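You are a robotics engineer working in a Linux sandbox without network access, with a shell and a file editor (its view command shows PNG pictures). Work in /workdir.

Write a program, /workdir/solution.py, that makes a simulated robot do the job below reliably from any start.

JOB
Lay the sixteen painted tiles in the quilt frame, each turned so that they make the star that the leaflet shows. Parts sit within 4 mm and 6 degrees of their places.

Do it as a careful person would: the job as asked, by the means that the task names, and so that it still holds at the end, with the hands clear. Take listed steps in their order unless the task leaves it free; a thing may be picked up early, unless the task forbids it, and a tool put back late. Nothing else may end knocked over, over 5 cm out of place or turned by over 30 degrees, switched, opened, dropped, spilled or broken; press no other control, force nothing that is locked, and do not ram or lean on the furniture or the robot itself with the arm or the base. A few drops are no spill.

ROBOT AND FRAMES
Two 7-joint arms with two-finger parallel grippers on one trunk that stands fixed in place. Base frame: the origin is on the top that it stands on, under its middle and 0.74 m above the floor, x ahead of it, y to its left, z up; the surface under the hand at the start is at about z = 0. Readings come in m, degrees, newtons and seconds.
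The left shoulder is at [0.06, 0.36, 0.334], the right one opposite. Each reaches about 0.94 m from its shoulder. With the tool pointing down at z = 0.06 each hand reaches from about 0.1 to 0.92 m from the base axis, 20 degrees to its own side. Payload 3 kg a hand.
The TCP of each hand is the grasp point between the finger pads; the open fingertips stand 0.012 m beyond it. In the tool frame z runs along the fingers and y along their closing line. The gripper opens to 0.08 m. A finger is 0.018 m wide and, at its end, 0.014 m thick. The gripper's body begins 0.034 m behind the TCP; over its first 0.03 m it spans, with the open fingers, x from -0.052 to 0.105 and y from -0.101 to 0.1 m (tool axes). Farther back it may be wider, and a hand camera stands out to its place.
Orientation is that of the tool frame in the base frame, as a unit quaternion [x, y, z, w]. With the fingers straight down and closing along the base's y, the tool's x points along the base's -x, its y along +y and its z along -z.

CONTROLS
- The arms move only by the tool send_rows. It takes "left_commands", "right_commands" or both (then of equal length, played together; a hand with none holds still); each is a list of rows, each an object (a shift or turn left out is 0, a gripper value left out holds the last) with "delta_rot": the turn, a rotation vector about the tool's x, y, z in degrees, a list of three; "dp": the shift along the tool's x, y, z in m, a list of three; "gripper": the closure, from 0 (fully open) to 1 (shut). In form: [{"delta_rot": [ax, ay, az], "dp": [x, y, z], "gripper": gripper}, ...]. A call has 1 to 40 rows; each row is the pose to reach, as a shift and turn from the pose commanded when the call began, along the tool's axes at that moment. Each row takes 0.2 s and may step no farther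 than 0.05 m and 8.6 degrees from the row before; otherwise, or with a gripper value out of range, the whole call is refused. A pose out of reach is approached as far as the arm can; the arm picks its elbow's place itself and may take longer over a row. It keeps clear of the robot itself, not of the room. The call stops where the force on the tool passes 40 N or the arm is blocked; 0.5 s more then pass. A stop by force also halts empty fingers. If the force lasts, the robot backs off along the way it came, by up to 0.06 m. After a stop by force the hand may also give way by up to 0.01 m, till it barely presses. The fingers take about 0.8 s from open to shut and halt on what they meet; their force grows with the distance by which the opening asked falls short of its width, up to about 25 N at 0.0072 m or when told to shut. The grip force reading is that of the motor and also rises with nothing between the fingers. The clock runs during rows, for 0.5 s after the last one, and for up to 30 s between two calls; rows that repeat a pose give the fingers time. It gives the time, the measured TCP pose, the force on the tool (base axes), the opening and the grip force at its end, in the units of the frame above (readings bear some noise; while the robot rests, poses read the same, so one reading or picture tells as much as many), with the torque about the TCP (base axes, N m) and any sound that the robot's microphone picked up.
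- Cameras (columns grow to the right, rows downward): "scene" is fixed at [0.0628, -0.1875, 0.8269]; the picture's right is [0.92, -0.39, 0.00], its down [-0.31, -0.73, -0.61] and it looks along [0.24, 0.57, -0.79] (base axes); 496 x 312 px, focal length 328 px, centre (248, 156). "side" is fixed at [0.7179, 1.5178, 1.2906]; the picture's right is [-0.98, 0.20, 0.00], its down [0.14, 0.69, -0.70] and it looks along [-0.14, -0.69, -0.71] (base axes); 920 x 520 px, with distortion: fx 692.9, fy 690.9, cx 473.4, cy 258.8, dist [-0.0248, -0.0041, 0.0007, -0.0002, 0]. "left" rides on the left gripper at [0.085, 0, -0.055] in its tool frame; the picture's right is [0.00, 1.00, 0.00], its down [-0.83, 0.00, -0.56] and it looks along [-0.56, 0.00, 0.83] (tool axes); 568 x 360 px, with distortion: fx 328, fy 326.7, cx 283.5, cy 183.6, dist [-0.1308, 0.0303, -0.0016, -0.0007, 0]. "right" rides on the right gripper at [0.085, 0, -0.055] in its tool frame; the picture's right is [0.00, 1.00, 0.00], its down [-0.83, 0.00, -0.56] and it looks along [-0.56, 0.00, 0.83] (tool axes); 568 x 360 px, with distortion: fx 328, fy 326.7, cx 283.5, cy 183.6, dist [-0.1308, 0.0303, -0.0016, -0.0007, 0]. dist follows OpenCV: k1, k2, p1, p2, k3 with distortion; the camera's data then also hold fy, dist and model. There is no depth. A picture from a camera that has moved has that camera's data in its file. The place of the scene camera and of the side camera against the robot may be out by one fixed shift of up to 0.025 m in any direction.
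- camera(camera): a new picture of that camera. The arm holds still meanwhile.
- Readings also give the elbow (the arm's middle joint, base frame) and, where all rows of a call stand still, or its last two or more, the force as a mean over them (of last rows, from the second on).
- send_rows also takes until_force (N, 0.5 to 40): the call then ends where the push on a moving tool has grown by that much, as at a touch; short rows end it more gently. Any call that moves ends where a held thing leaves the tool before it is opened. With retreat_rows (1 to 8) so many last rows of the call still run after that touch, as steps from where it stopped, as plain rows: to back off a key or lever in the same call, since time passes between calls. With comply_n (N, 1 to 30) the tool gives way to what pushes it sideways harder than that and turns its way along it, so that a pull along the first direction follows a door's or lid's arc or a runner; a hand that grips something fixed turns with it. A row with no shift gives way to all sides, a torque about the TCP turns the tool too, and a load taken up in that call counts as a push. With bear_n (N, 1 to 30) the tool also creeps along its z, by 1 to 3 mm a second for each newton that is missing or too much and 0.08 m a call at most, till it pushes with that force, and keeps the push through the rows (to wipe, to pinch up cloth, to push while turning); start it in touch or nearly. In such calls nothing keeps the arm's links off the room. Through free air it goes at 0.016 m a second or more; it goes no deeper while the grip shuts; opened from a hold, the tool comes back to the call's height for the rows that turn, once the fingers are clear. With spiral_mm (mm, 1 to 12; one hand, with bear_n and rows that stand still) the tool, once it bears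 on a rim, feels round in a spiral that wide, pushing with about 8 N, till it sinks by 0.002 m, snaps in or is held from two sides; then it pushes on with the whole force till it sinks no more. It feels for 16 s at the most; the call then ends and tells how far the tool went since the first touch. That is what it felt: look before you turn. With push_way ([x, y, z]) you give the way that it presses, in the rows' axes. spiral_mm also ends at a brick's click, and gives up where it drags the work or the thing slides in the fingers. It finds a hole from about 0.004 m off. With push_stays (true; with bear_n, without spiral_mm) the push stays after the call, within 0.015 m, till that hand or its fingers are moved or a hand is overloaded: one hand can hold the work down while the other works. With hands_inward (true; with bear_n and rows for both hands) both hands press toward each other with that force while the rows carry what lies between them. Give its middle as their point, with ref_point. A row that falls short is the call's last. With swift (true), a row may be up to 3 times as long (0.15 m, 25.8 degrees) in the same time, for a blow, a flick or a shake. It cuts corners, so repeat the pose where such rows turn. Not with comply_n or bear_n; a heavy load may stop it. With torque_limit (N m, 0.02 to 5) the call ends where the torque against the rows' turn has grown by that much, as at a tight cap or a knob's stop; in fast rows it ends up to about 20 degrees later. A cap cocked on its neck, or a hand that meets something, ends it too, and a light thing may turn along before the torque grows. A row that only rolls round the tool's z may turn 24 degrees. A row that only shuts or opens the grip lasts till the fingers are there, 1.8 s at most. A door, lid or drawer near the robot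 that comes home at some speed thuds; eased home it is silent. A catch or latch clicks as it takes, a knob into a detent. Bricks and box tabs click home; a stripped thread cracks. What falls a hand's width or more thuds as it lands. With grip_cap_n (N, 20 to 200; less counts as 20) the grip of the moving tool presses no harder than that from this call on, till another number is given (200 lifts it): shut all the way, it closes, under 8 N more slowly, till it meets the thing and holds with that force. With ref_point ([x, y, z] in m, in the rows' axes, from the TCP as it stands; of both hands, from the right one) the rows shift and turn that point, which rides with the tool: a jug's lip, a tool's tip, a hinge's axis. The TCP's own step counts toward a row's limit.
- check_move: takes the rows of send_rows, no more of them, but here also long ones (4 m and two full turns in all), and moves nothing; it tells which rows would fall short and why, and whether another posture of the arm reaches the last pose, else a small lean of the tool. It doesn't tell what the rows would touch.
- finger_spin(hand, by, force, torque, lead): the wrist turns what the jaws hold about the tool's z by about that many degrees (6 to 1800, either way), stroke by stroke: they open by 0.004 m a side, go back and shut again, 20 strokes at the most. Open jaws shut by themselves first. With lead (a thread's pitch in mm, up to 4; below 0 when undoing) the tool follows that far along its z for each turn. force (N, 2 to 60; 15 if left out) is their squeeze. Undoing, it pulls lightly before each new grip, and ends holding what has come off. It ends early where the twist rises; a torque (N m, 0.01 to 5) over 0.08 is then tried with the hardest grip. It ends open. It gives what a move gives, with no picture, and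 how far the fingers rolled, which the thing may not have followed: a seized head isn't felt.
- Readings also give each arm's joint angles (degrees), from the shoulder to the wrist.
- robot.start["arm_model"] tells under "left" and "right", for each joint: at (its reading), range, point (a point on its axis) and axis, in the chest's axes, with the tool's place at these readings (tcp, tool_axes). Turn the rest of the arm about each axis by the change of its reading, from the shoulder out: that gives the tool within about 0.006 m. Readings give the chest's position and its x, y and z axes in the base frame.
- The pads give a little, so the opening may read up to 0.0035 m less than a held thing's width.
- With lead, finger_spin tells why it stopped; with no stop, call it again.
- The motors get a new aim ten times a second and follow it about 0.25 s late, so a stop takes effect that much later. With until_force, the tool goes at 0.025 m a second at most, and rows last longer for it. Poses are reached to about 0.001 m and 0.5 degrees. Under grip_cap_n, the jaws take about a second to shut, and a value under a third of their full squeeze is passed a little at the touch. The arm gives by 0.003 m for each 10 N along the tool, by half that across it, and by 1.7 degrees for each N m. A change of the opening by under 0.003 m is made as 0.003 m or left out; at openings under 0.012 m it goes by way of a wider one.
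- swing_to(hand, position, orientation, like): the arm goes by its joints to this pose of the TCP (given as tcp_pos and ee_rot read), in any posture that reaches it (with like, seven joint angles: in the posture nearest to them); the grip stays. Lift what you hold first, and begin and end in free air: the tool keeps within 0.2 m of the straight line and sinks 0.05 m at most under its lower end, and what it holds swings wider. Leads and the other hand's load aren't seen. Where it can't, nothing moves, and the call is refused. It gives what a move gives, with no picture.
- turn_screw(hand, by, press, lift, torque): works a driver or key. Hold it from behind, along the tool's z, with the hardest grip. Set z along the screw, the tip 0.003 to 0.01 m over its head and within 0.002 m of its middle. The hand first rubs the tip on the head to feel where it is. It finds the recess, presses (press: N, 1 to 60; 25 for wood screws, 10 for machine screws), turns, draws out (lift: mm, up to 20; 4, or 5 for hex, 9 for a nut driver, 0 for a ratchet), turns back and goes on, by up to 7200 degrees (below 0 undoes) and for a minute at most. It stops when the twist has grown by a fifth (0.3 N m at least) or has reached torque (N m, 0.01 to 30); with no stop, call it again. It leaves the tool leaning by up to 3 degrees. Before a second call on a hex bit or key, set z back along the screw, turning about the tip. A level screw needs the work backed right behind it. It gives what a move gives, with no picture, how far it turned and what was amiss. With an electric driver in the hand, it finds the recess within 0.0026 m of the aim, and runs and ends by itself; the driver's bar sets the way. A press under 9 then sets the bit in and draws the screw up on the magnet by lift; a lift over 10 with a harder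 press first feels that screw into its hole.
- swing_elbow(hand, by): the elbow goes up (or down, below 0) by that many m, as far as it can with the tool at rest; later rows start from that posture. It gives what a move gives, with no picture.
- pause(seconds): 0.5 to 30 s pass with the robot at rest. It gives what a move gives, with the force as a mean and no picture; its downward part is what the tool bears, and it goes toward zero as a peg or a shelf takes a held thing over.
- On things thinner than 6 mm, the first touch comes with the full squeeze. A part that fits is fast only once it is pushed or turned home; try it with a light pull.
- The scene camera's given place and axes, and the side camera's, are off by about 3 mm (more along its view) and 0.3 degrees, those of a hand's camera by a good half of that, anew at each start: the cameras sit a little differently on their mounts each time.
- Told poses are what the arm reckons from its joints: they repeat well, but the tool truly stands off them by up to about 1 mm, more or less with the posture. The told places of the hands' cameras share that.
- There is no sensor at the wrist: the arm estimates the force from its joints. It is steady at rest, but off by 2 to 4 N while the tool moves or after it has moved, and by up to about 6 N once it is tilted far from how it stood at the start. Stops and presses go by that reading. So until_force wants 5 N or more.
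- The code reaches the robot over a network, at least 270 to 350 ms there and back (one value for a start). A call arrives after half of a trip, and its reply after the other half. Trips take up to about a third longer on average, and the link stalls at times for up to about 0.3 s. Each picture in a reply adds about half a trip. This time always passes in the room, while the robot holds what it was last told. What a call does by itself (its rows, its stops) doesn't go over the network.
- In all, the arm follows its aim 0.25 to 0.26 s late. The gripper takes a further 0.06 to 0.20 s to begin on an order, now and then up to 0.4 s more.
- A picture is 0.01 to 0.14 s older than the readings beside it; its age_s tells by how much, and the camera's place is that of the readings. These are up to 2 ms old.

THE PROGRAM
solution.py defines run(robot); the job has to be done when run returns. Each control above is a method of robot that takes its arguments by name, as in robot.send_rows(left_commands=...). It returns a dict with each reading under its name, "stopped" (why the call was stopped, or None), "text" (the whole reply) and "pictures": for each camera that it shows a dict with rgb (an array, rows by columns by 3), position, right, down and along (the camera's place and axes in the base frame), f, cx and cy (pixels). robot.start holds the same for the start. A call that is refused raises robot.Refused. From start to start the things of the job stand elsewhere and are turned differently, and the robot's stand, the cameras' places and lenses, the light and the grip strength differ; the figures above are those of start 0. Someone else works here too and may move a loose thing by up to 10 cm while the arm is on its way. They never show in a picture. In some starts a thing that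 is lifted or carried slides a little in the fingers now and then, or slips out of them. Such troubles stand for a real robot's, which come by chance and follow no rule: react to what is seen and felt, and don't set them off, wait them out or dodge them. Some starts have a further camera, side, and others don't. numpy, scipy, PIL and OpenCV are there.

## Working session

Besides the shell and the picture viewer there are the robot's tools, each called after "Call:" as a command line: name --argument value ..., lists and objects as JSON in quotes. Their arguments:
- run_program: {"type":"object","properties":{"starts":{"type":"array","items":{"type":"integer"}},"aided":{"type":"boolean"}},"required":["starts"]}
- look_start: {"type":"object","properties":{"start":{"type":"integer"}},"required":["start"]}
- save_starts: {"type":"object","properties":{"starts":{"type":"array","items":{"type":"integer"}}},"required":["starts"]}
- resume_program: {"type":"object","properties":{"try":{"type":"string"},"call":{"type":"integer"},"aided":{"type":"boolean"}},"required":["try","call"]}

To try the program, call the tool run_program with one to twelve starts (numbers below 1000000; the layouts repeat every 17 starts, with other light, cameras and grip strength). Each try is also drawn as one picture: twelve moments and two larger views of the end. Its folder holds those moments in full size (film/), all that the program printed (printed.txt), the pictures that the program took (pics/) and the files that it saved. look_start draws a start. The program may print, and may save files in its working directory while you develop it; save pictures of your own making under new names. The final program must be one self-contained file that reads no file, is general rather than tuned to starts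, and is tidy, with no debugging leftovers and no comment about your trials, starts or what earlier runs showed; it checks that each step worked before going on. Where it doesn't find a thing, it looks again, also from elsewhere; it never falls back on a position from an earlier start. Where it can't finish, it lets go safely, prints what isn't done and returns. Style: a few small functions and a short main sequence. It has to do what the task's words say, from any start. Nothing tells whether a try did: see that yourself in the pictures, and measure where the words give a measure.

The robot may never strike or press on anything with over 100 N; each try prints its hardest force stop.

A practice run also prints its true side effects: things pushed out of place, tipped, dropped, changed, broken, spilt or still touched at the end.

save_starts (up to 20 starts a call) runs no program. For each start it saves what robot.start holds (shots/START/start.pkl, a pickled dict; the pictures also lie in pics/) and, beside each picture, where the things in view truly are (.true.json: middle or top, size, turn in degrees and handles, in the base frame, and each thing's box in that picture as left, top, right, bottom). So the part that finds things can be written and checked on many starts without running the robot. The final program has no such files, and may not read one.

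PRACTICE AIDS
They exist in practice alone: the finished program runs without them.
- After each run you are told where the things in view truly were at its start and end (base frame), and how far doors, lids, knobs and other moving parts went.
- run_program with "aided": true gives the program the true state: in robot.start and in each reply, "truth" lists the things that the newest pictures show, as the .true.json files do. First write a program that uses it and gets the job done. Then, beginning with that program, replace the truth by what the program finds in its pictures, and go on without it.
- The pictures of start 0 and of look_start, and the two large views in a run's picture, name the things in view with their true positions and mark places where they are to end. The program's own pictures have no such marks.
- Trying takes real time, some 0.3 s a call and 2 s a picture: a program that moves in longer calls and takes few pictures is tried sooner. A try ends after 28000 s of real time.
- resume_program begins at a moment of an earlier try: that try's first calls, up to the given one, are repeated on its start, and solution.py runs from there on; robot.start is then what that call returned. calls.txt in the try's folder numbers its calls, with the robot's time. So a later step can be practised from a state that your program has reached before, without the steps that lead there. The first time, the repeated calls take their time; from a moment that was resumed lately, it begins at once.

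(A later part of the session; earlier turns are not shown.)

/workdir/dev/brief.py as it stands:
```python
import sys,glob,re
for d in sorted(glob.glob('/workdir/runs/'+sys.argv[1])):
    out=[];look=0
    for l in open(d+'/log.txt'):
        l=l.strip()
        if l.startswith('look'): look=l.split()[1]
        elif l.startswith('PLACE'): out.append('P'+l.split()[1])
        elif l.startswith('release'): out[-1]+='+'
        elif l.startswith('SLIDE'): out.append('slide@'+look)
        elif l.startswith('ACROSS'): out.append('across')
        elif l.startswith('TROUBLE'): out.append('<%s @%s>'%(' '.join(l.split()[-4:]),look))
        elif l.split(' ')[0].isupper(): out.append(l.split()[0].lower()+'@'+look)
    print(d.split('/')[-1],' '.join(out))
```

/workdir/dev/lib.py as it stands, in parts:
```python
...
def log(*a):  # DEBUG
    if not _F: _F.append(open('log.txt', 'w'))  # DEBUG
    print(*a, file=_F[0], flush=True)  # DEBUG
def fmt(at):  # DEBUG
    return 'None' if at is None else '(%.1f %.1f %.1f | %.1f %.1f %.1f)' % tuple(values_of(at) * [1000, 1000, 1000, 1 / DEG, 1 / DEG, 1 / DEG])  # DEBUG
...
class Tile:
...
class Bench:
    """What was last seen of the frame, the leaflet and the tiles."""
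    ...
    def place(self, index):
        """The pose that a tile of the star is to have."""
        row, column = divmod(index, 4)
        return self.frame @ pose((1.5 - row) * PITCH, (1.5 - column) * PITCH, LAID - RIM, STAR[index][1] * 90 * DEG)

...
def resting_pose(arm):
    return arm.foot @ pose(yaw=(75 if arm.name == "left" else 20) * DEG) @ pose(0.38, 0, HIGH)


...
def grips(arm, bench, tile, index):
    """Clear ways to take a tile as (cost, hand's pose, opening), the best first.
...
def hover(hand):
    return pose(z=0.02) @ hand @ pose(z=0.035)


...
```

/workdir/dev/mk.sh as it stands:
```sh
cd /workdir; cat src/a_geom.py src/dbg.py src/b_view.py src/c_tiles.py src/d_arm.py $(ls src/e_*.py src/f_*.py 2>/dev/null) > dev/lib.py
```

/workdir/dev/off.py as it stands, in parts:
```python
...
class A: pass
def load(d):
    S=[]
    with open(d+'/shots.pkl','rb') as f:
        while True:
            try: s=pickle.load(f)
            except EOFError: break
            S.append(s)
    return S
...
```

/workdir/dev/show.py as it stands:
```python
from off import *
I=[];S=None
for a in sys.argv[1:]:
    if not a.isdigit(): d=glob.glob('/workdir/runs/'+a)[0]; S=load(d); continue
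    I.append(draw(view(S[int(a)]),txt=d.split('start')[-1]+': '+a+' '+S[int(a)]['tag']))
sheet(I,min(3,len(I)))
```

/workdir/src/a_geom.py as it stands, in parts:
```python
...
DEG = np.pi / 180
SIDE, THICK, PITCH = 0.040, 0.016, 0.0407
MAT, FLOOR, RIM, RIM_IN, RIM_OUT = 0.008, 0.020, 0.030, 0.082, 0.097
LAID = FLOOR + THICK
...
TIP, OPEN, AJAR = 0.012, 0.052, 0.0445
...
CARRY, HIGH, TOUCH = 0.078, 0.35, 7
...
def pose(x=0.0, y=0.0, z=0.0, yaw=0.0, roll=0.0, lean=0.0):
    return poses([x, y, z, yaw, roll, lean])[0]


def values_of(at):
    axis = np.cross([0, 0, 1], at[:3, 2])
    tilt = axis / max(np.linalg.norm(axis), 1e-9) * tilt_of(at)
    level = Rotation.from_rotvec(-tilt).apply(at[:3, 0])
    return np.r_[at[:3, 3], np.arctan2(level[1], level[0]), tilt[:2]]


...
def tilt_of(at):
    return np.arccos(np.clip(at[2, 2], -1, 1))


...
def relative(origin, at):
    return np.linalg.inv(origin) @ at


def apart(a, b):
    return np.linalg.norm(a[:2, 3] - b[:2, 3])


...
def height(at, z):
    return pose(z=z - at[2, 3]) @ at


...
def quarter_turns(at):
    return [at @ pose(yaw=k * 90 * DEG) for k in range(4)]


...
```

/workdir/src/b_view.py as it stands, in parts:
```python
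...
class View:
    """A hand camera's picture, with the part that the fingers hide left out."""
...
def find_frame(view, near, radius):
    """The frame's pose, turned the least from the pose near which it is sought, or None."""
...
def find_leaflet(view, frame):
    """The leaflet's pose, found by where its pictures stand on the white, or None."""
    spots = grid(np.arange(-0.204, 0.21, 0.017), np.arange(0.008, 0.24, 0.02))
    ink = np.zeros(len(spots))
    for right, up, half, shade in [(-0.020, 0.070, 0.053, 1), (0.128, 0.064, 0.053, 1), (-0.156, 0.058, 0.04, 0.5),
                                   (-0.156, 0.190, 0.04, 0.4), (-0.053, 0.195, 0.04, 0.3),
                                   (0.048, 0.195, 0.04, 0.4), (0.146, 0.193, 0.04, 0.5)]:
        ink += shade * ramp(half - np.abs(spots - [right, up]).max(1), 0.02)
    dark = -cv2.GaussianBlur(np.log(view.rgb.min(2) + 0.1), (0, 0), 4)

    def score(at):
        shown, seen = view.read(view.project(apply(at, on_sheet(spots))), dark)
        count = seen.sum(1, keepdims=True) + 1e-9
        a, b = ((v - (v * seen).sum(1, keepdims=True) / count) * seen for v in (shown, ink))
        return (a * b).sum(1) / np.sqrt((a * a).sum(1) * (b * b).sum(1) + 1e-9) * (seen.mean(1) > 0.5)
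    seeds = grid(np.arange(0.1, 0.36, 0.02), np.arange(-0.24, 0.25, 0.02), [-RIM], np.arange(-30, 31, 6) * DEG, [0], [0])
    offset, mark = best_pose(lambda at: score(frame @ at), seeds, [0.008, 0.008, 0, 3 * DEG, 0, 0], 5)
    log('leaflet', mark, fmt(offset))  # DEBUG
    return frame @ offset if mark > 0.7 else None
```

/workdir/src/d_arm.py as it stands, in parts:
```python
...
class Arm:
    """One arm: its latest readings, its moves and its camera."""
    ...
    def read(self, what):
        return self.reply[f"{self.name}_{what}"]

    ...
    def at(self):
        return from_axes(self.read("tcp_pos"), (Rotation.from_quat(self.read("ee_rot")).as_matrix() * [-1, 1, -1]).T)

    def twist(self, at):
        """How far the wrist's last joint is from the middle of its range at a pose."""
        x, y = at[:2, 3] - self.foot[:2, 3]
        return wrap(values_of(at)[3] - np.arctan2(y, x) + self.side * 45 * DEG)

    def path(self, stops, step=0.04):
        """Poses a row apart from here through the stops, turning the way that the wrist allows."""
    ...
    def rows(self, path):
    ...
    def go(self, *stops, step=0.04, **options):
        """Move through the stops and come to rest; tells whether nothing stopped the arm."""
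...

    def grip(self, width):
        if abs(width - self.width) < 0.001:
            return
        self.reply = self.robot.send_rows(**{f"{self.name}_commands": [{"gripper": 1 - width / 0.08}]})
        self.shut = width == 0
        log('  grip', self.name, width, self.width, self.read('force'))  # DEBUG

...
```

```bash
cd /workdir
awk '/PLACE 14/{n++} n==1' runs/007_start7/log.txt | grep -v 'cell\|note' | cut -c1-420 | head -40; awk '/PLACE 10/{n++} n==1' runs/007_start7/log.txt | grep -v 'cell\|note' | cut -c1-330 | head -20
```

```text
PLACE 14 red (174.0 422.9 14.2 | -29.5 -0.3 1.4) r 0.130
ACROSS
  go left (158.4 727.0 350.0 | 75.0 0.0 0.0) err [-1.2 -0.6 -0.4] [-0.2, 0.1, -1.6] [-125.2, -43.2, 43.1, 144.7, 29.5, 72.3, -25.6] 0.0447 806.3  
    right hand would fall short: row 14, 15, 16 (row 14: the arm would meet the other arm; short by 0.039 m and 2.0 degrees; no clear posture reaches the last pose from here; it does with the tool turned by [11.0, 11.0, 0.0] degrees about the base axes)
    right hand would fall short: row 13, 14, 15, 16, 17, 18, 19, 20, 21, 22 (row 13: the arm would meet the other arm; short by 0.003 m and 0.0 degrees; no clear posture reaches the last pose from here; it does with the tool turned by [11.0, 11.0, 0.0] degrees about the base axes)
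    right hand would fall short: row 16, 17, 18, 19 (row 16: the arm would meet the other arm; short by 0.008 m and 0.0 degrees; no clear posture reaches the last pose from here; it does with the tool turned by [11.0, 11.0, 0.0] degrees about the base axes)
    right hand would fall short: row 17 (row 17: the arm would meet the other arm; short by 0.018 m and 0.0 degrees; no clear posture reaches the last pose from here; it does with the tool turned by [9.0, 12.0, 0.0] degrees about the base axes)
    right hand would fall short: row 13, 14, 15, 16, 17, 18, 19, 20, 21, 22, 23, 24, 25 (row 13: the arm would meet the other arm; short by 0.029 m and 0.0 degrees; no clear posture reaches the last pose from here; it does with the tool turned by [9.0, 12.0, 0.0] degrees about the base axes)
    right hand would fall short: row 21 (row 21: the arm would meet the other arm; short by 0.017 m and 0.0 degrees; no clear posture reaches the last pose from here; it does with the tool turned by [9.0, 12.0, 0.0] degrees about the base axes)
    right hand would fall short: row 14, 15, 16, 17, 18, 19, 20, 21, 22, 23 (row 14: the arm would meet the other arm; short by 0.039 m and 4.0 degrees; another posture of the arm reaches the last pose)
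  go right (379.8 276.5 170.0 | 75.1 0.0 0.0) err [-0.1  0.6 -0.9] [0.5, -0.1, 1.5] [54.2, 39.4, 11.7, 86.0, -9.2, 55.4, -6.4] 0.0801 814.3  
  look 70 views_from<calibrate
  go right (264.3 231.5 150.0 | 45.1 7.1 -7.1) err [ 0.2 -0.6  1.3] [0.8, 0.0, 1.1] [65.8, 23.8, 5.4, 117.4, -12.1, 30.5, 35.4] 0.0801 818.0  
  look 71 views_from<calibrate
mount [-0.4715  0.4847  0.728  -0.5016 -0.2714 -0.6829  0.1474  0.0203 -0.0344  0.143 ] 65 [0.0876 0.1956]
  go right (264.5 230.9 151.3 | 45.2 7.1 -6.6) err [0. 0. 0.] [0.8, 0.1, 1.0] [65.8, 23.8, 5.5, 117.4, -12.1, 30.5, 35.4] 0.0801 820.2  
    right hand would fall short: row 3, 4 (row 3: the arm would meet the other arm; short by 0.009 m and 1.0 degrees; no clear posture reaches the last pose from here; it does with the tool turned by [11.0, 11.0, 0.0] degrees about the base axes)
    right hand would fall short: row 3, 4, 5, 6, 7, 8, 9 (row 3: the arm would meet the other arm; short by 0.015 m and 0.0 degrees; no clear posture reaches the last pose from here; it does with the tool turned by [11.0, 11.0, 0.0] degrees about the base axes)
    right hand would fall short: row 8, 9 (row 8: the arm would meet the other arm; short by 0.012 m and 1.0 degrees; no clear posture reaches the last pose from here; it does with the tool turned by [11.0, 11.0, 0.0] degrees about the base axes)
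    right hand would fall short: row 3, 4 (row 3: the arm would meet the other arm; short by 0.015 m and 0.0 degrees; no clear posture reaches the last pose from here; it does with the tool turned by [0.0, 15.0, 2.0] degrees about the base axes)
    right hand would fall short: row 3, 4, 5, 6 (row 3: the arm would meet the other arm; short by 0.015 m and 0.0 degrees; no clear posture reaches the last pose from here; it does with the tool turned by [0.0, 15.0, 2.0] degrees about the base axes)
    right hand would fall short: row 8, 9 (row 8: the arm would meet the other arm; short by 0.003 m and 0.0 degrees; no clear posture reaches the last pose from here; it does with the tool turned by [0.0, 15.0, 2.0] degrees about the base axes)
  go right (264.5 230.9 140.0 | 45.2 7.1 -6.6) err [-0.2 -0.8  0.4] [0.7, -0.5, 0.1] [66.0, 24.9, 5.2, 117.6, -12.5, 29.3, 35.8] 0.0801 824.0  
  look 72 views_from<look_down
  go right (417.1 -230.1 350.0 | 20.0 0.0 0.0) err [ 0.6  0.9 -0.3] [0.3, 0.0, 1.9] [38.1, -31.9, -16.4, 146.1, -9.4, 64.8, 8.1] 0.0801 829.6  
TROUBLE the right hand cannot get at a red tile
  go left (157.2 726.4 349.6 | 75.0 -0.0 -0.2) err [ 0.1 -0.1  0. ] [-1.0, 0.5, -1.2] [-125.1, -43.2, 43.1, 144.7, 29.5, 72.2, -25.6] 0.0447 831.1  
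  grip left 0.08 0.0798 [-1.0, 0.4, -1.3]
  go left (157.4 726.3 220.0 | 75.0 0.0 0.0) err [0.4 0.5 0.6] [-0.2, -1.3, -0.2] [-128.1, -31.7, 56.1, 155.5, 35.3, 49.3, -26.1] 0.0798 835.3  
  look 73 views_from<look_down
  go left (377.4 401.4 190.0 | -44.9 0.0 0.0) err [-0.3 -0.3 -1.4] [-0.8, 0.4, -0.9] [-57.6, -42.4, 59.6, 165.6, 48.1, 51.0, -85.9] 0.0798 841.1  
  look 74 view_frame<inspect
 frame (405.3 373.2 30.0 | -44.8 0.0 0.0)
PLACE 10 blue (208.2 189.1 23.0 | 45.9 -0.2 0.2) r 0.226
    left hand would fall short: row 5, 6, 7, 8, 9, 10, 11, 12, 13, 14, 15, 16 (row 5: the arm would meet the robot's body; short by 0.005 m and 1.0 degrees; another posture of the arm reaches the last pose)
    left hand would fall short: row 8, 9, 10, 11, 12, 13, 14, 15, 16, 17, 18, 19, 20, 21, 22 (row 8: the arm would meet the robot's body; short by 0.024 m and 8.0 degrees; another posture of the arm reaches the last pose)
    left hand would fall short: row 12, 13, 14, 15, 16, 17, 18 (row 12: joint 2, 4 at its end (1 is at the shoulder); short by 0.007 m and 1.0 degrees; another posture of the arm reaches the last pose)
    left hand would fall short: row 9, 10, 11, 12, 13, 14, 15, 16, 17, 18, 19, 20, 21, 22, 23, 24, 25, 26, 27 (row 9: the arm would meet the robot's body; short by 0.009 m and 5.0 degrees; another posture of the arm reaches the last pose)
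    left hand would fall short: row 12, 13, 14, 15, 16, 17, 18, 19, 20, 21, 22, 23, 24, 25, 26, 27, 28, 29, 30, 31, 32, 33 (row 12: the arm would meet the robot's body; short by 0.007 m and 4.0 degrees; another posture of the arm reaches the last pose)
    left hand would fall short: row 21, 22, 23, 24, 25, 26, 27, 28, 29 (row 21: joint 2, 4 at its end (1 is at the shoulder); short by 0.017 m and 7.0 degrees; another posture of the arm reaches the last pose)
    left hand would fall short: row 4, 5, 6, 7, 8, 9, 10, 11, 12 (row 4: the arm would meet the robot's body; short by 0.018 m and 0.0 degrees; another posture of the arm reaches the last pose)
    left hand would fall short: row 5, 6, 7, 8, 9, 10, 11, 12, 13, 14, 15, 16, 17 (row 5: the arm would meet the robot's body; short by 0.005 m and 0.0 degrees; another posture of the arm reaches the last pose)
    left hand would fall short: row 9, 10, 11, 12, 13, 14, 15 (row 9: joint 2, 4 at its end (1 is at the shoulder); short by 0.007 m and 0.0 degrees; another posture of the arm reaches the last pose)
    left hand would fall short: row 5, 6, 7, 8, 9, 10, 11, 12, 13, 14, 15, 16 (row 5: the arm would meet the robot's body; short by 0.006 m and 2.0 degrees; another posture of the arm reaches the last pose)
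    left hand would fall short: row 8, 9, 10, 11, 12, 13, 14, 15, 16, 17, 18, 19, 20, 21, 22 (row 8: the arm would meet the robot's body; short by 0.024 m and 8.0 degrees; another posture of the arm reaches the last pose)
    left hand would fall short: row 12, 13, 14, 15, 16, 17, 18 (row 12: joint 2, 4 at its end (1 is at the shoulder); short by 0.007 m and 1.0 degrees; another posture of the arm reaches the last pose)
    left hand would fall short: row 5, 6, 7, 8, 9, 10, 11, 12, 13, 14, 15, 16, 17, 18 (row 5: the arm would meet the robot's body; short by 0.009 m and 3.0 degrees; another posture of the arm reaches the last pose)
    left hand would fall short: row 7, 8, 9, 10, 11, 12, 13, 14, 15, 16, 17, 18, 19, 20, 21, 22, 23, 24 (row 7: the arm would meet the robot's body; short by 0.02 m and 6.0 degrees; another posture of the arm reaches the last pose)
    left hand would fall short: row 13, 14, 15, 16, 17, 18, 19, 20 (row 13: joint 2, 4 at its end (1 is at the shoulder); short by 0.016 m and 3.0 degrees; another posture of the arm reaches the last pose)
    left hand would fall short: row 7, 8, 9, 10, 11, 12, 13, 14, 15, 16, 17, 18 (row 7: the arm would meet the robot's body; short by 0.004 m and 1.0 degrees; another posture of the arm reaches the last pose)
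    left hand would fall short: row 11, 12, 13, 14, 15, 16, 17, 18, 19, 20, 21, 22, 23, 24 (row 11: the arm would meet the robot's body; short by 0.021 m and 7.0 degrees; another posture of the arm reaches the last pose)
    left hand would fall short: row 15, 16, 17, 18, 19, 20 (row 15: the arm would meet the robot's body; short by 0.025 m and 5.0 degrees; another posture of the arm reaches the last pose)
  grip left 0.052 0.0517 [-0.5, -1.2, -1.6]
```

View /workdir/runs/007_start7/film.png

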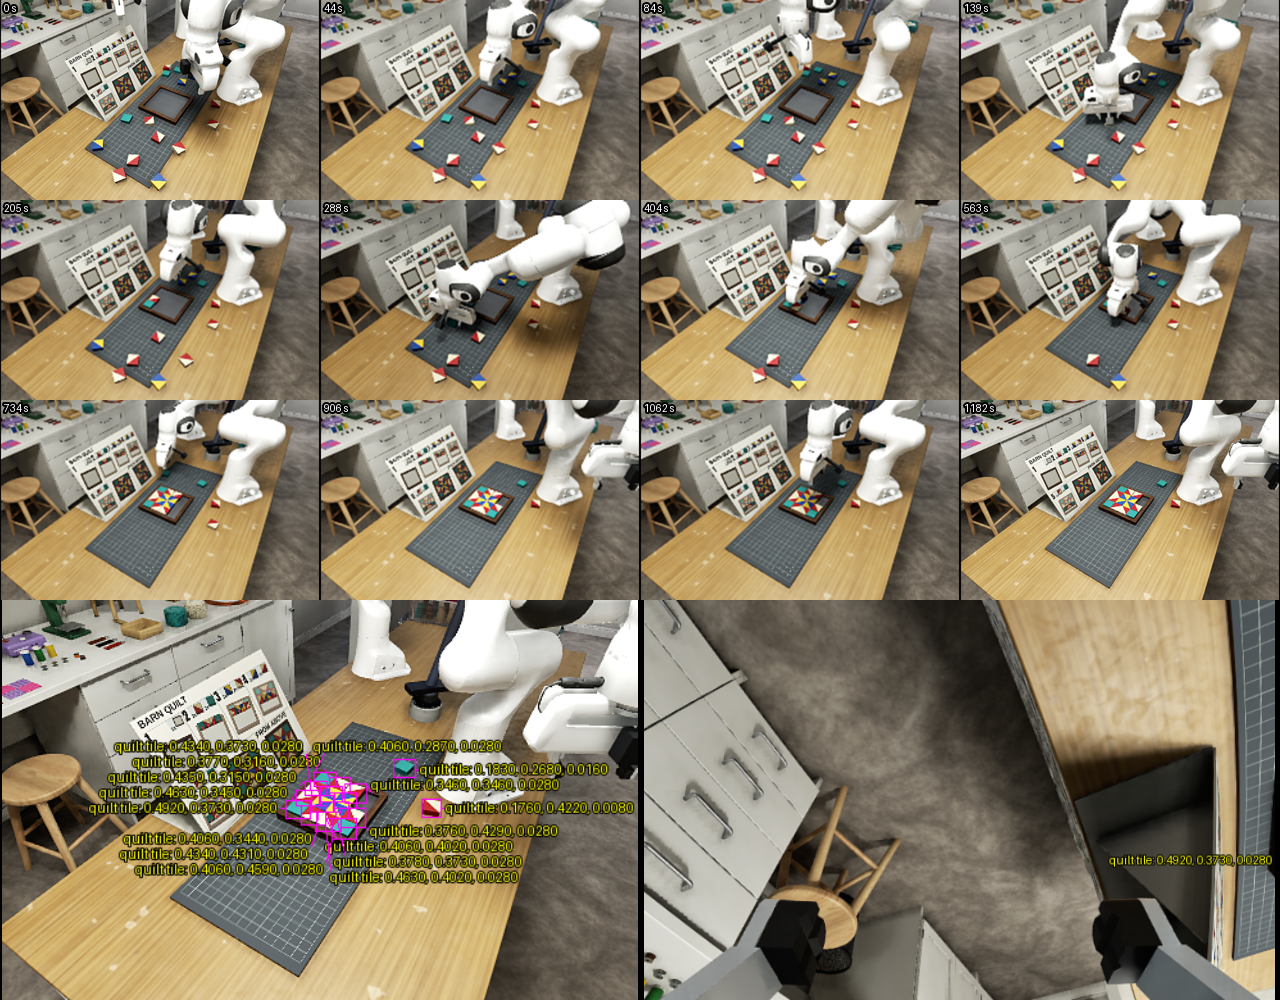

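```bash
cd /workdir; ls shots/0 shots/0/pics; cat > tmp/lay.py <<'E'
import sys; sys.path.insert(0,'dev')
from off import *
import json
lib.log=lambda *a:0
out={}
for L in range(17):
    Fs=[];T={}
    for n in [n for n in range(L,120,17) if os.path.exists(f'shots/{n}')]:
        s=pickle.load(open(f'shots/{n}/start.pkl','rb'))
        for cam in ('left','right','scene','side'):
            if cam not in s['pictures']: continue
            a=A(); a.mount=pose(5,5,5); a.mount_error=np.eye(4); a.width=.08
            v=View(s['pictures'][cam],a); v.open[:]=True
            f=find_frame(v,pose(.45,.3,0,-45*DEG),.16)
            if f is not None and abs(values_of(f)[3]/DEG+45)<3: Fs.append((cam,values_of(f)[:2]))
        for f in glob.glob(f'shots/{n}/**/*.true.json',recursive=True):
            j=json.load(open(f)); j=j if isinstance(j,list) else j.get('things',j)
            for t in j:
                if 'tile' in t['name']: T[tuple(np.round(t['centre'][:2],3))]=t
    U=[]
    for t in T.values():
        if all(np.linalg.norm(np.subtract(t['centre'],u['centre']))>.01 for u in U): U.append(t)
    h=[f for c,f in Fs if c in('left','right')]; F=np.median(h or [f for c,f in Fs],0)
    out[L]=(F.round(3).tolist(),[t['centre']+[t['yaw'],t.get('tilt',0)] for t in U])
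    r=lambda t:np.hypot(t['centre'][0]-.06,t['centre'][1]-.36)
    print(L,F.round(3),len(h),len(U),'r15 %.3f'%np.hypot(F[0]-.085-.06,F[1]-.36),' '.join('(%.2f,%.2f r%.2f R%.2f%s)'%(*t['centre'][:2],r(t),np.hypot(t['centre'][0]-.06,t['centre'][1]+.36),' t' if t.get('tilt',0)>3 else '') for t in sorted(U,key=r) if r(t)<.27 or r(t)>.76))
json.dump(out,open('dev/layouts.json','w'))
E
python3 tmp/lay.py
```

```text
shots/0:
pics
start.pkl

shots/0/pics:
000_left.json
000_left.png
000_left.true.json
000_right.json
000_right.png
000_right.true.json
000_scene.json
000_scene.png
000_scene.true.json
000_side.json
000_side.png
000_side.true.json
0 [0.443 0.337] 3 16 r15 0.298 (0.11,0.21 r0.16 R0.57) (0.28,0.38 r0.22 R0.77) (0.18,0.16 r0.23 R0.54)
1 [0.405 0.229] 1 16 r15 0.291 (0.25,0.39 r0.19 R0.77) (0.13,0.17 r0.21 R0.53) (0.21,0.22 r0.21 R0.60)
2 [0.546 0.372] 7 16 r15 0.401 (0.24,0.38 r0.18 R0.76) (0.22,0.27 r0.18 R0.65 t) (0.79,0.66 r0.79 R1.25) (0.83,0.58 r0.80 R1.21) (0.88,0.51 r0.83 R1.19)
3 [0.405 0.231] 2 16 r15 0.290 (0.06,0.19 r0.17 R0.55) (0.19,0.23 r0.18 R0.61 t)
4 [0.402 0.231] 2 16 r15 0.288 (0.16,0.22 r0.17 R0.59 t) (0.09,0.17 r0.19 R0.53)
5 [0.474 0.302] 3 16 r15 0.334 (0.22,0.25 r0.19 R0.63) (0.12,0.16 r0.21 R0.52 t) (0.28,0.39 r0.22 R0.78)
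6 [0.406 0.232] 2 16 r15 0.290 (0.24,0.27 r0.20 R0.65) (0.11,0.15 r0.21 R0.51 t) (0.27,0.33 r0.22 R0.72 t)
7 [0.407 0.372] 5 16 r15 0.262 (0.18,0.42 r0.13 R0.79) (0.18,0.27 r0.15 R0.64) (0.21,0.19 r0.23 R0.57) (0.28,0.23 r0.26 R0.63) (0.24,0.54 r0.26 R0.92)
8 [0.475 0.303] 1 16 r15 0.335 (0.19,0.28 r0.16 R0.65) (0.18,0.17 r0.23 R0.54)
9 [0.406 0.234] 1 16 r15 0.290 (0.15,0.21 r0.18 R0.57 t) (0.22,0.27 r0.19 R0.65 t) (0.27,0.32 r0.22 R0.71 t) (0.23,0.17 r0.25 R0.56)
10 [0.4   0.242] 0 16 r15 0.281 (0.20,0.23 r0.19 R0.60) (0.13,0.17 r0.20 R0.54 t) (0.26,0.39 r0.21 R0.78)
11 [0.372 0.265] 2 16 r15 0.246 (0.16,0.27 r0.14 R0.64) (0.13,0.20 r0.17 R0.57) (0.24,0.43 r0.19 R0.81)
12 [0.479 0.301] 1 16 r15 0.339 (0.17,0.22 r0.18 R0.59 t) (0.26,0.40 r0.20 R0.78)
13 [0.407 0.233] 1 16 r15 0.291 (0.15,0.21 r0.17 R0.58 t) (0.25,0.31 r0.19 R0.70 t) (0.11,0.14 r0.22 R0.51)
14 [0.404 0.233] 1 16 r15 0.288 (0.20,0.26 r0.18 R0.63 t) (0.12,0.17 r0.19 R0.54 t) (0.29,0.38 r0.23 R0.78)
15 [0.476 0.301] 5 16 r15 0.336 (0.14,0.20 r0.18 R0.57 t) (0.28,0.34 r0.22 R0.73 t)
16 [0.406 0.232] 2 16 r15 0.290 (0.04,0.16 r0.20 R0.52) (0.20,0.20 r0.21 R0.58) (0.32,0.34 r0.26 R0.75)
```

```bash
cd /workdir; python3 - <<'E'
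p='/workdir/src/d_arm.py'; s=open(p).read()
s=s.replace('''    def grip(self''','''    def swing(self, goal):
        """Go by the joints to a high pose, ending with the elbow upright."""
        x, y = goal[:2, 3] - self.foot[:2, 3]
        upright = [-self.side * np.arctan2(y, x) / DEG, 0, 0, 130, 0, 55, self.side * self.twist(goal) / DEG - 45]
        self.reply = self.robot.swing_to(hand=self.name, position=goal[:3, 3].tolist(), like=list(map(float, upright)),
                                         orientation=Rotation.from_matrix(goal[:3, :3] * [-1, 1, -1]).as_quat().tolist())
        log('  swing', self.name, fmt(goal), fmt(self.at), self.read('joint angles'), self.reply['clock'], self.reply['stopped'] or '')  # DEBUG

    def grip(self''')
open(p,'w').write(s)
p='/workdir/src/a_geom.py'; s=open(p).read()
s=s.replace("0.040, 0.016, 0.0407","0.040, 0.016, 0.0405").replace("0.030, 0.082, 0.097","0.030, 0.081, 0.097")
open(p,'w').write(s)
E
sh dev/mk.sh; (cat dev/lib.py; echo "LAY = $(cat dev/layouts.json)"; cat <<'E'

def fake(L, left, right):
    F, T = LAY[str(L)]; frame = pose(*F, RIM, -45 * DEG)
    b = Bench(frame, frame @ pose(.176, 0, -RIM), [left.foot, right.foot, pose()])
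    for x, y, z, yaw, tilt in T:
        s = np.sign(relative(frame, pose(x, y))[0, 3]); at = pose(x, y, z, yaw * DEG, *(s * tilt * DEG * frame[:2, 1])) @ pose(z=.008)
        b.loose.append(Tile('teal', at, .003))
    return b

def why(arm, stops):
    path = arm.path(stops)
    r = arm.robot.check_move(**arm.rows(path[::-(len(path) // 40 + 1)][::-1]))
    t = r.get(f"{arm.name} hand would fall short")
    if t is None: return 'OK'
    t = str(t); k = t.split(': ')[1].split(';')[0]
    k = k.replace('the arm would meet ', '').replace("the robot's ", '').replace('the other arm', 'oth').replace(' at its end (1 is at the shoulder)', '').replace('joint ', 'j').replace(', ', '')
    return k[:12] + ('*' if 'another posture' in t else '')

def scan(arm, left, right, pick, enough):
    for L in range(17):
        b = fake(L, left, right)
        for t in b.loose:
            r = apart(t.at, left.foot)
            if not pick(r): continue
            res = []
            for c, hand, o in grips(arm, b, t, None):
                v = values_of(relative(t.at, hand))
                res.append('%d/%d:%s' % (values_of(hand)[3] / DEG, round(np.arcsin(relative(hand, t.at)[0, 2]) / -DEG), why(arm, [hover(hand), hand @ pose(z=.015), hand, height(hand, CARRY)])))
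                if sum(q.endswith('OK') for q in res) >= enough or len(res) > 15: break
            log('T', arm.name[0], L, '%.2f,%.2f r%.2f t%d' % (*t.at[:2, 3], r, tilt_of(t.at) / DEG), sum(q.endswith('OK') for q in res), len(res), ' '.join(res))

def run(robot):
    left, right = Arm(robot, "left"), Arm(robot, "right")
    x = robot.start['truth'][0]['centre'][0]; mode = int(np.abs(np.array([.639, .75, .597, .387]) - x).argmin()); log('MODE', mode, x)
    for arm in (left, right): arm.go(height(arm.at, HIGH))
    right.go(resting_pose(right))
    if mode < 3:
        az, r = [(75, .5), (45, .55), (120, .45)][mode]
        left.swing(left.foot @ pose(yaw=az * DEG) @ pose(r, 0, HIGH))
        right.swing(pose(.30, .08, HIGH, 90 * DEG)); right.grip(OPEN)
        scan(right, left, right, lambda r: r < .265, 2)
    else:
        left.swing(left.foot @ pose(.40, 0, HIGH, -45 * DEG)); left.grip(OPEN)
        for L in (3, 7, 11):
            b = fake(L, left, right)
            for i in (10, 11, 14, 15):
                log('C', L, i, ['%d:%s' % (values_of(h)[3] / DEG, why(left, [height(h, CARRY), height(h, .046), height(h, CARRY)])) for h in quarter_turns(b.place(i))])
        scan(left, left, right, lambda r: r < .3 or r > .74, 2)
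E
) > solution.py
```

```text
(no output)
```

Call:
run_program --starts '[0,2,3,12]' --aided true

```text
start 0: the program ran to its end; ended at 100 s after 198 calls; force stops 0; side effects: none; picture: runs/009_start0/film.png
truly, at the start (base frame, m): quilt tile middle [0.639, 0.378, 0.016], turned 84.0 degrees; quilt tile middle [0.109, 0.208, 0.016], turned 12.0 degrees; quilt tile middle [0.228, 0.016, 0.016], turned 20.0 degrees; quilt tile middle [0.152, 0.091, 0.016], turned 38.0 degrees; quilt tile middle [0.584, 0.464, 0.016], turned 148.0 degrees; quilt tile middle [0.328, 0.238, 0.016], turned -63.0 degrees; quilt tile middle [0.573, 0.592, 0.016], turned -101.0 degrees; quilt tile middle [0.756, 0.445, 0.016], turned 149.0 degrees; quilt tile middle [0.179, 0.162, 0.016], turned 61.0 degrees; quilt tile middle [0.612, 0.534, 0.016], turned 158.0 degrees; quilt tile middle [0.337, 0.012, 0.014], turned 172.0 degrees; quilt tile middle [0.385, 0.502, 0.015], turned -151.0 degrees; quilt tile middle [0.419, 0.141, 0.016], turned -59.0 degrees; quilt tile middle [0.674, 0.589, 0.016], turned 173.0 degrees; quilt tile middle [0.591, 0.686, 0.016], turned -25.0 degrees; quilt tile middle [0.283, 0.378, 0.016], turned -50.0 degrees
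truly, at the end (base frame, m): quilt tile middle [0.639, 0.378, 0.016], turned 84.0 degrees; quilt tile middle [0.109, 0.208, 0.016], turned 12.0 degrees; quilt tile middle [0.228, 0.016, 0.016], turned 20.0 degrees; quilt tile middle [0.152, 0.091, 0.016], turned 38.0 degrees; quilt tile middle [0.584, 0.464, 0.016], turned 148.0 degrees; quilt tile middle [0.328, 0.238, 0.016], turned -63.0 degrees; quilt tile middle [0.573, 0.592, 0.016], turned -101.0 degrees; quilt tile middle [0.756, 0.445, 0.016], turned 149.0 degrees; quilt tile middle [0.179, 0.162, 0.016], turned 61.0 degrees; quilt tile middle [0.612, 0.534, 0.016], turned 158.0 degrees; quilt tile middle [0.337, 0.012, 0.014], turned 172.0 degrees; quilt tile middle [0.385, 0.502, 0.015], turned -151.0 degrees; quilt tile middle [0.419, 0.141, 0.016], turned -59.0 degrees; quilt tile middle [0.674, 0.589, 0.016], turned 173.0 degrees; quilt tile middle [0.591, 0.686, 0.016], turned -25.0 degrees; quilt tile middle [0.283, 0.378, 0.016], turned -50.0 degrees

start 2: the program ran to its end; ended at 91 s after 195 calls; force stops 0; side effects: none; picture: runs/009_start2/film.png
truly, at the start (base frame, m): quilt tile middle [0.75, 0.476, 0.016], turned 105.0 degrees; quilt tile middle [0.22, 0.272, 0.013], turned -139.0 degrees; quilt tile middle [0.415, 0.145, 0.016], turned -155.0 degrees; quilt tile middle [0.375, 0.089, 0.016], turned 12.0 degrees; quilt tile middle [0.663, 0.489, 0.016], turned -135.0 degrees; quilt tile middle [0.441, 0.272, 0.016], turned 121.0 degrees; quilt tile middle [0.628, 0.674, 0.015], turned -23.0 degrees; quilt tile middle [0.878, 0.507, 0.016], turned 27.0 degrees; quilt tile middle [0.336, 0.4, 0.013], turned 162.0 degrees; quilt tile middle [0.791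, 0.659, 0.016], turned 39.0 degrees; quilt tile middle [0.286, 0.135, 0.016], turned -157.0 degrees; quilt tile middle [0.704, 0.749, 0.015], turned -153.0 degrees; quilt tile middle [0.52, 0.167, 0.016], turned 42.0 degrees; quilt tile middle [0.827, 0.582, 0.016], turned 8.0 degrees; quilt tile middle [0.489, 0.554, 0.013], turned 111.0 degrees; quilt tile middle [0.237, 0.376, 0.008], turned 98.0 degrees
truly, at the end (base frame, m): quilt tile middle [0.75, 0.476, 0.016], turned 105.0 degrees; quilt tile middle [0.22, 0.272, 0.013], turned -139.0 degrees; quilt tile middle [0.415, 0.145, 0.016], turned -155.0 degrees; quilt tile middle [0.375, 0.089, 0.016], turned 12.0 degrees; quilt tile middle [0.663, 0.489, 0.016], turned -135.0 degrees; quilt tile middle [0.441, 0.272, 0.016], turned 121.0 degrees; quilt tile middle [0.628, 0.674, 0.015], turned -23.0 degrees; quilt tile middle [0.878, 0.507, 0.016], turned 27.0 degrees; quilt tile middle [0.336, 0.4, 0.013], turned 162.0 degrees; quilt tile middle [0.791, 0.659, 0.016], turned 39.0 degrees; quilt tile middle [0.286, 0.135, 0.016], turned -157.0 degrees; quilt tile middle [0.704, 0.749, 0.015], turned -153.0 degrees; quilt tile middle [0.52, 0.167, 0.016], turned 42.0 degrees; quilt tile middle [0.827, 0.582, 0.016], turned 8.0 degrees; quilt tile middle [0.489, 0.554, 0.013], turned 111.0 degrees; quilt tile middle [0.237, 0.376, 0.008], turned 98.0 degrees

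start 3: the program ran to its end; ended at 71 s after 134 calls; force stops 0; side effects: none; picture: runs/009_start3/film.png
truly, at the start (base frame, m): quilt tile middle [0.597, 0.297, 0.016], turned 156.0 degrees; quilt tile middle [0.186, 0.234, 0.014], turned -62.0 degrees; quilt tile middle [0.148, -0.048, 0.016], turned 104.0 degrees; quilt tile middle [0.213, 0.086, 0.016], turned 96.0 degrees; quilt tile middle [0.522, 0.348, 0.016], turned -135.0 degrees; quilt tile middle [0.272, 0.121, 0.016], turned 39.0 degrees; quilt tile middle [0.573, 0.539, 0.016], turned 133.0 degrees; quilt tile middle [0.721, 0.431, 0.016], turned 21.0 degrees; quilt tile middle [0.108, 0.083, 0.016], turned 48.0 degrees; quilt tile middle [0.663, 0.324, 0.016], turned -110.0 degrees; quilt tile middle [0.321, -0.071, 0.015], turned -120.0 degrees; quilt tile middle [0.4, 0.452, 0.014], turned -2.0 degrees; quilt tile middle [0.319, 0.039, 0.016], turned -117.0 degrees; quilt tile middle [0.68, 0.501, 0.015], turned 9.0 degrees; quilt tile middle [0.339, 0.583, 0.008], turned -72.0 degrees; quilt tile middle [0.06, 0.194, 0.008], turned -1.0 degrees
truly, at the end (base frame, m): quilt tile middle [0.597, 0.297, 0.016], turned 156.0 degrees; quilt tile middle [0.186, 0.234, 0.014], turned -62.0 degrees; quilt tile middle [0.148, -0.048, 0.016], turned 104.0 degrees; quilt tile middle [0.213, 0.086, 0.016], turned 96.0 degrees; quilt tile middle [0.522, 0.348, 0.016], turned -135.0 degrees; quilt tile middle [0.272, 0.121, 0.016], turned 39.0 degrees; quilt tile middle [0.573, 0.539, 0.016], turned 133.0 degrees; quilt tile middle [0.721, 0.431, 0.016], turned 21.0 degrees; quilt tile middle [0.108, 0.083, 0.016], turned 48.0 degrees; quilt tile middle [0.663,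 0.324, 0.016], turned -110.0 degrees; quilt tile middle [0.321, -0.071, 0.015], turned -120.0 degrees; quilt tile middle [0.4, 0.452, 0.014], turned -2.0 degrees; quilt tile middle [0.319, 0.039, 0.016], turned -117.0 degrees; quilt tile middle [0.68, 0.501, 0.015], turned 9.0 degrees; quilt tile middle [0.339, 0.583, 0.008], turned -72.0 degrees; quilt tile middle [0.06, 0.194, 0.008], turned -1.0 degrees

start 12: the program ran to its end; ended at 105 s after 296 calls; force stops 0; side effects: none; picture: runs/009_start12/film.png
truly, at the start (base frame, m): quilt tile middle [0.387, 0.191, 0.016], turned 115.0 degrees; quilt tile middle [0.404, 0.432, 0.016], turned 175.0 degrees; quilt tile middle [0.35, 0.036, 0.016], turned 180.0 degrees; quilt tile middle [0.205, 0.016, 0.013], turned -143.0 degrees; quilt tile middle [0.617, 0.477, 0.016], turned 53.0 degrees; quilt tile middle [0.329, 0.152, 0.016], turned -132.0 degrees; quilt tile middle [0.53, 0.592, 0.013], turned -91.0 degrees; quilt tile middle [0.771, 0.364, 0.013], turned 169.0 degrees; quilt tile middle [0.257, 0.397, 0.008], turned 51.0 degrees; quilt tile middle [0.724, 0.57, 0.016], turned 138.0 degrees; quilt tile middle [0.281, 0.007, 0.016], turned 118.0 degrees; quilt tile middle [0.654, 0.592, 0.016], turned -163.0 degrees; quilt tile middle [0.417, 0.127, 0.016], turned 130.0 degrees; quilt tile middle [0.759, 0.508, 0.016], turned 8.0 degrees; quilt tile middle [0.471, 0.53, 0.013], turned -115.0 degrees; quilt tile middle [0.17, 0.218, 0.014], turned -139.0 degrees
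truly, at the end (base frame, m): quilt tile middle [0.387, 0.191, 0.016], turned 115.0 degrees; quilt tile middle [0.404, 0.432, 0.016], turned 175.0 degrees; quilt tile middle [0.35, 0.036, 0.016], turned 180.0 degrees; quilt tile middle [0.205, 0.016, 0.013], turned -143.0 degrees; quilt tile middle [0.617, 0.477, 0.016], turned 53.0 degrees; quilt tile middle [0.329, 0.152, 0.016], turned -132.0 degrees; quilt tile middle [0.53, 0.592, 0.013], turned -91.0 degrees; quilt tile middle [0.771, 0.364, 0.013], turned 169.0 degrees; quilt tile middle [0.257, 0.397, 0.008], turned 51.0 degrees; quilt tile middle [0.724, 0.57, 0.016], turned 138.0 degrees; quilt tile middle [0.281, 0.007, 0.016], turned 118.0 degrees; quilt tile middle [0.654, 0.592, 0.016], turned -163.0 degrees; quilt tile middle [0.417, 0.127, 0.016], turned 130.0 degrees; quilt tile middle [0.759, 0.508, 0.016], turned 8.0 degrees; quilt tile middle [0.471, 0.53, 0.013], turned -115.0 degrees; quilt tile middle [0.17, 0.218, 0.014], turned -139.0 degrees
```

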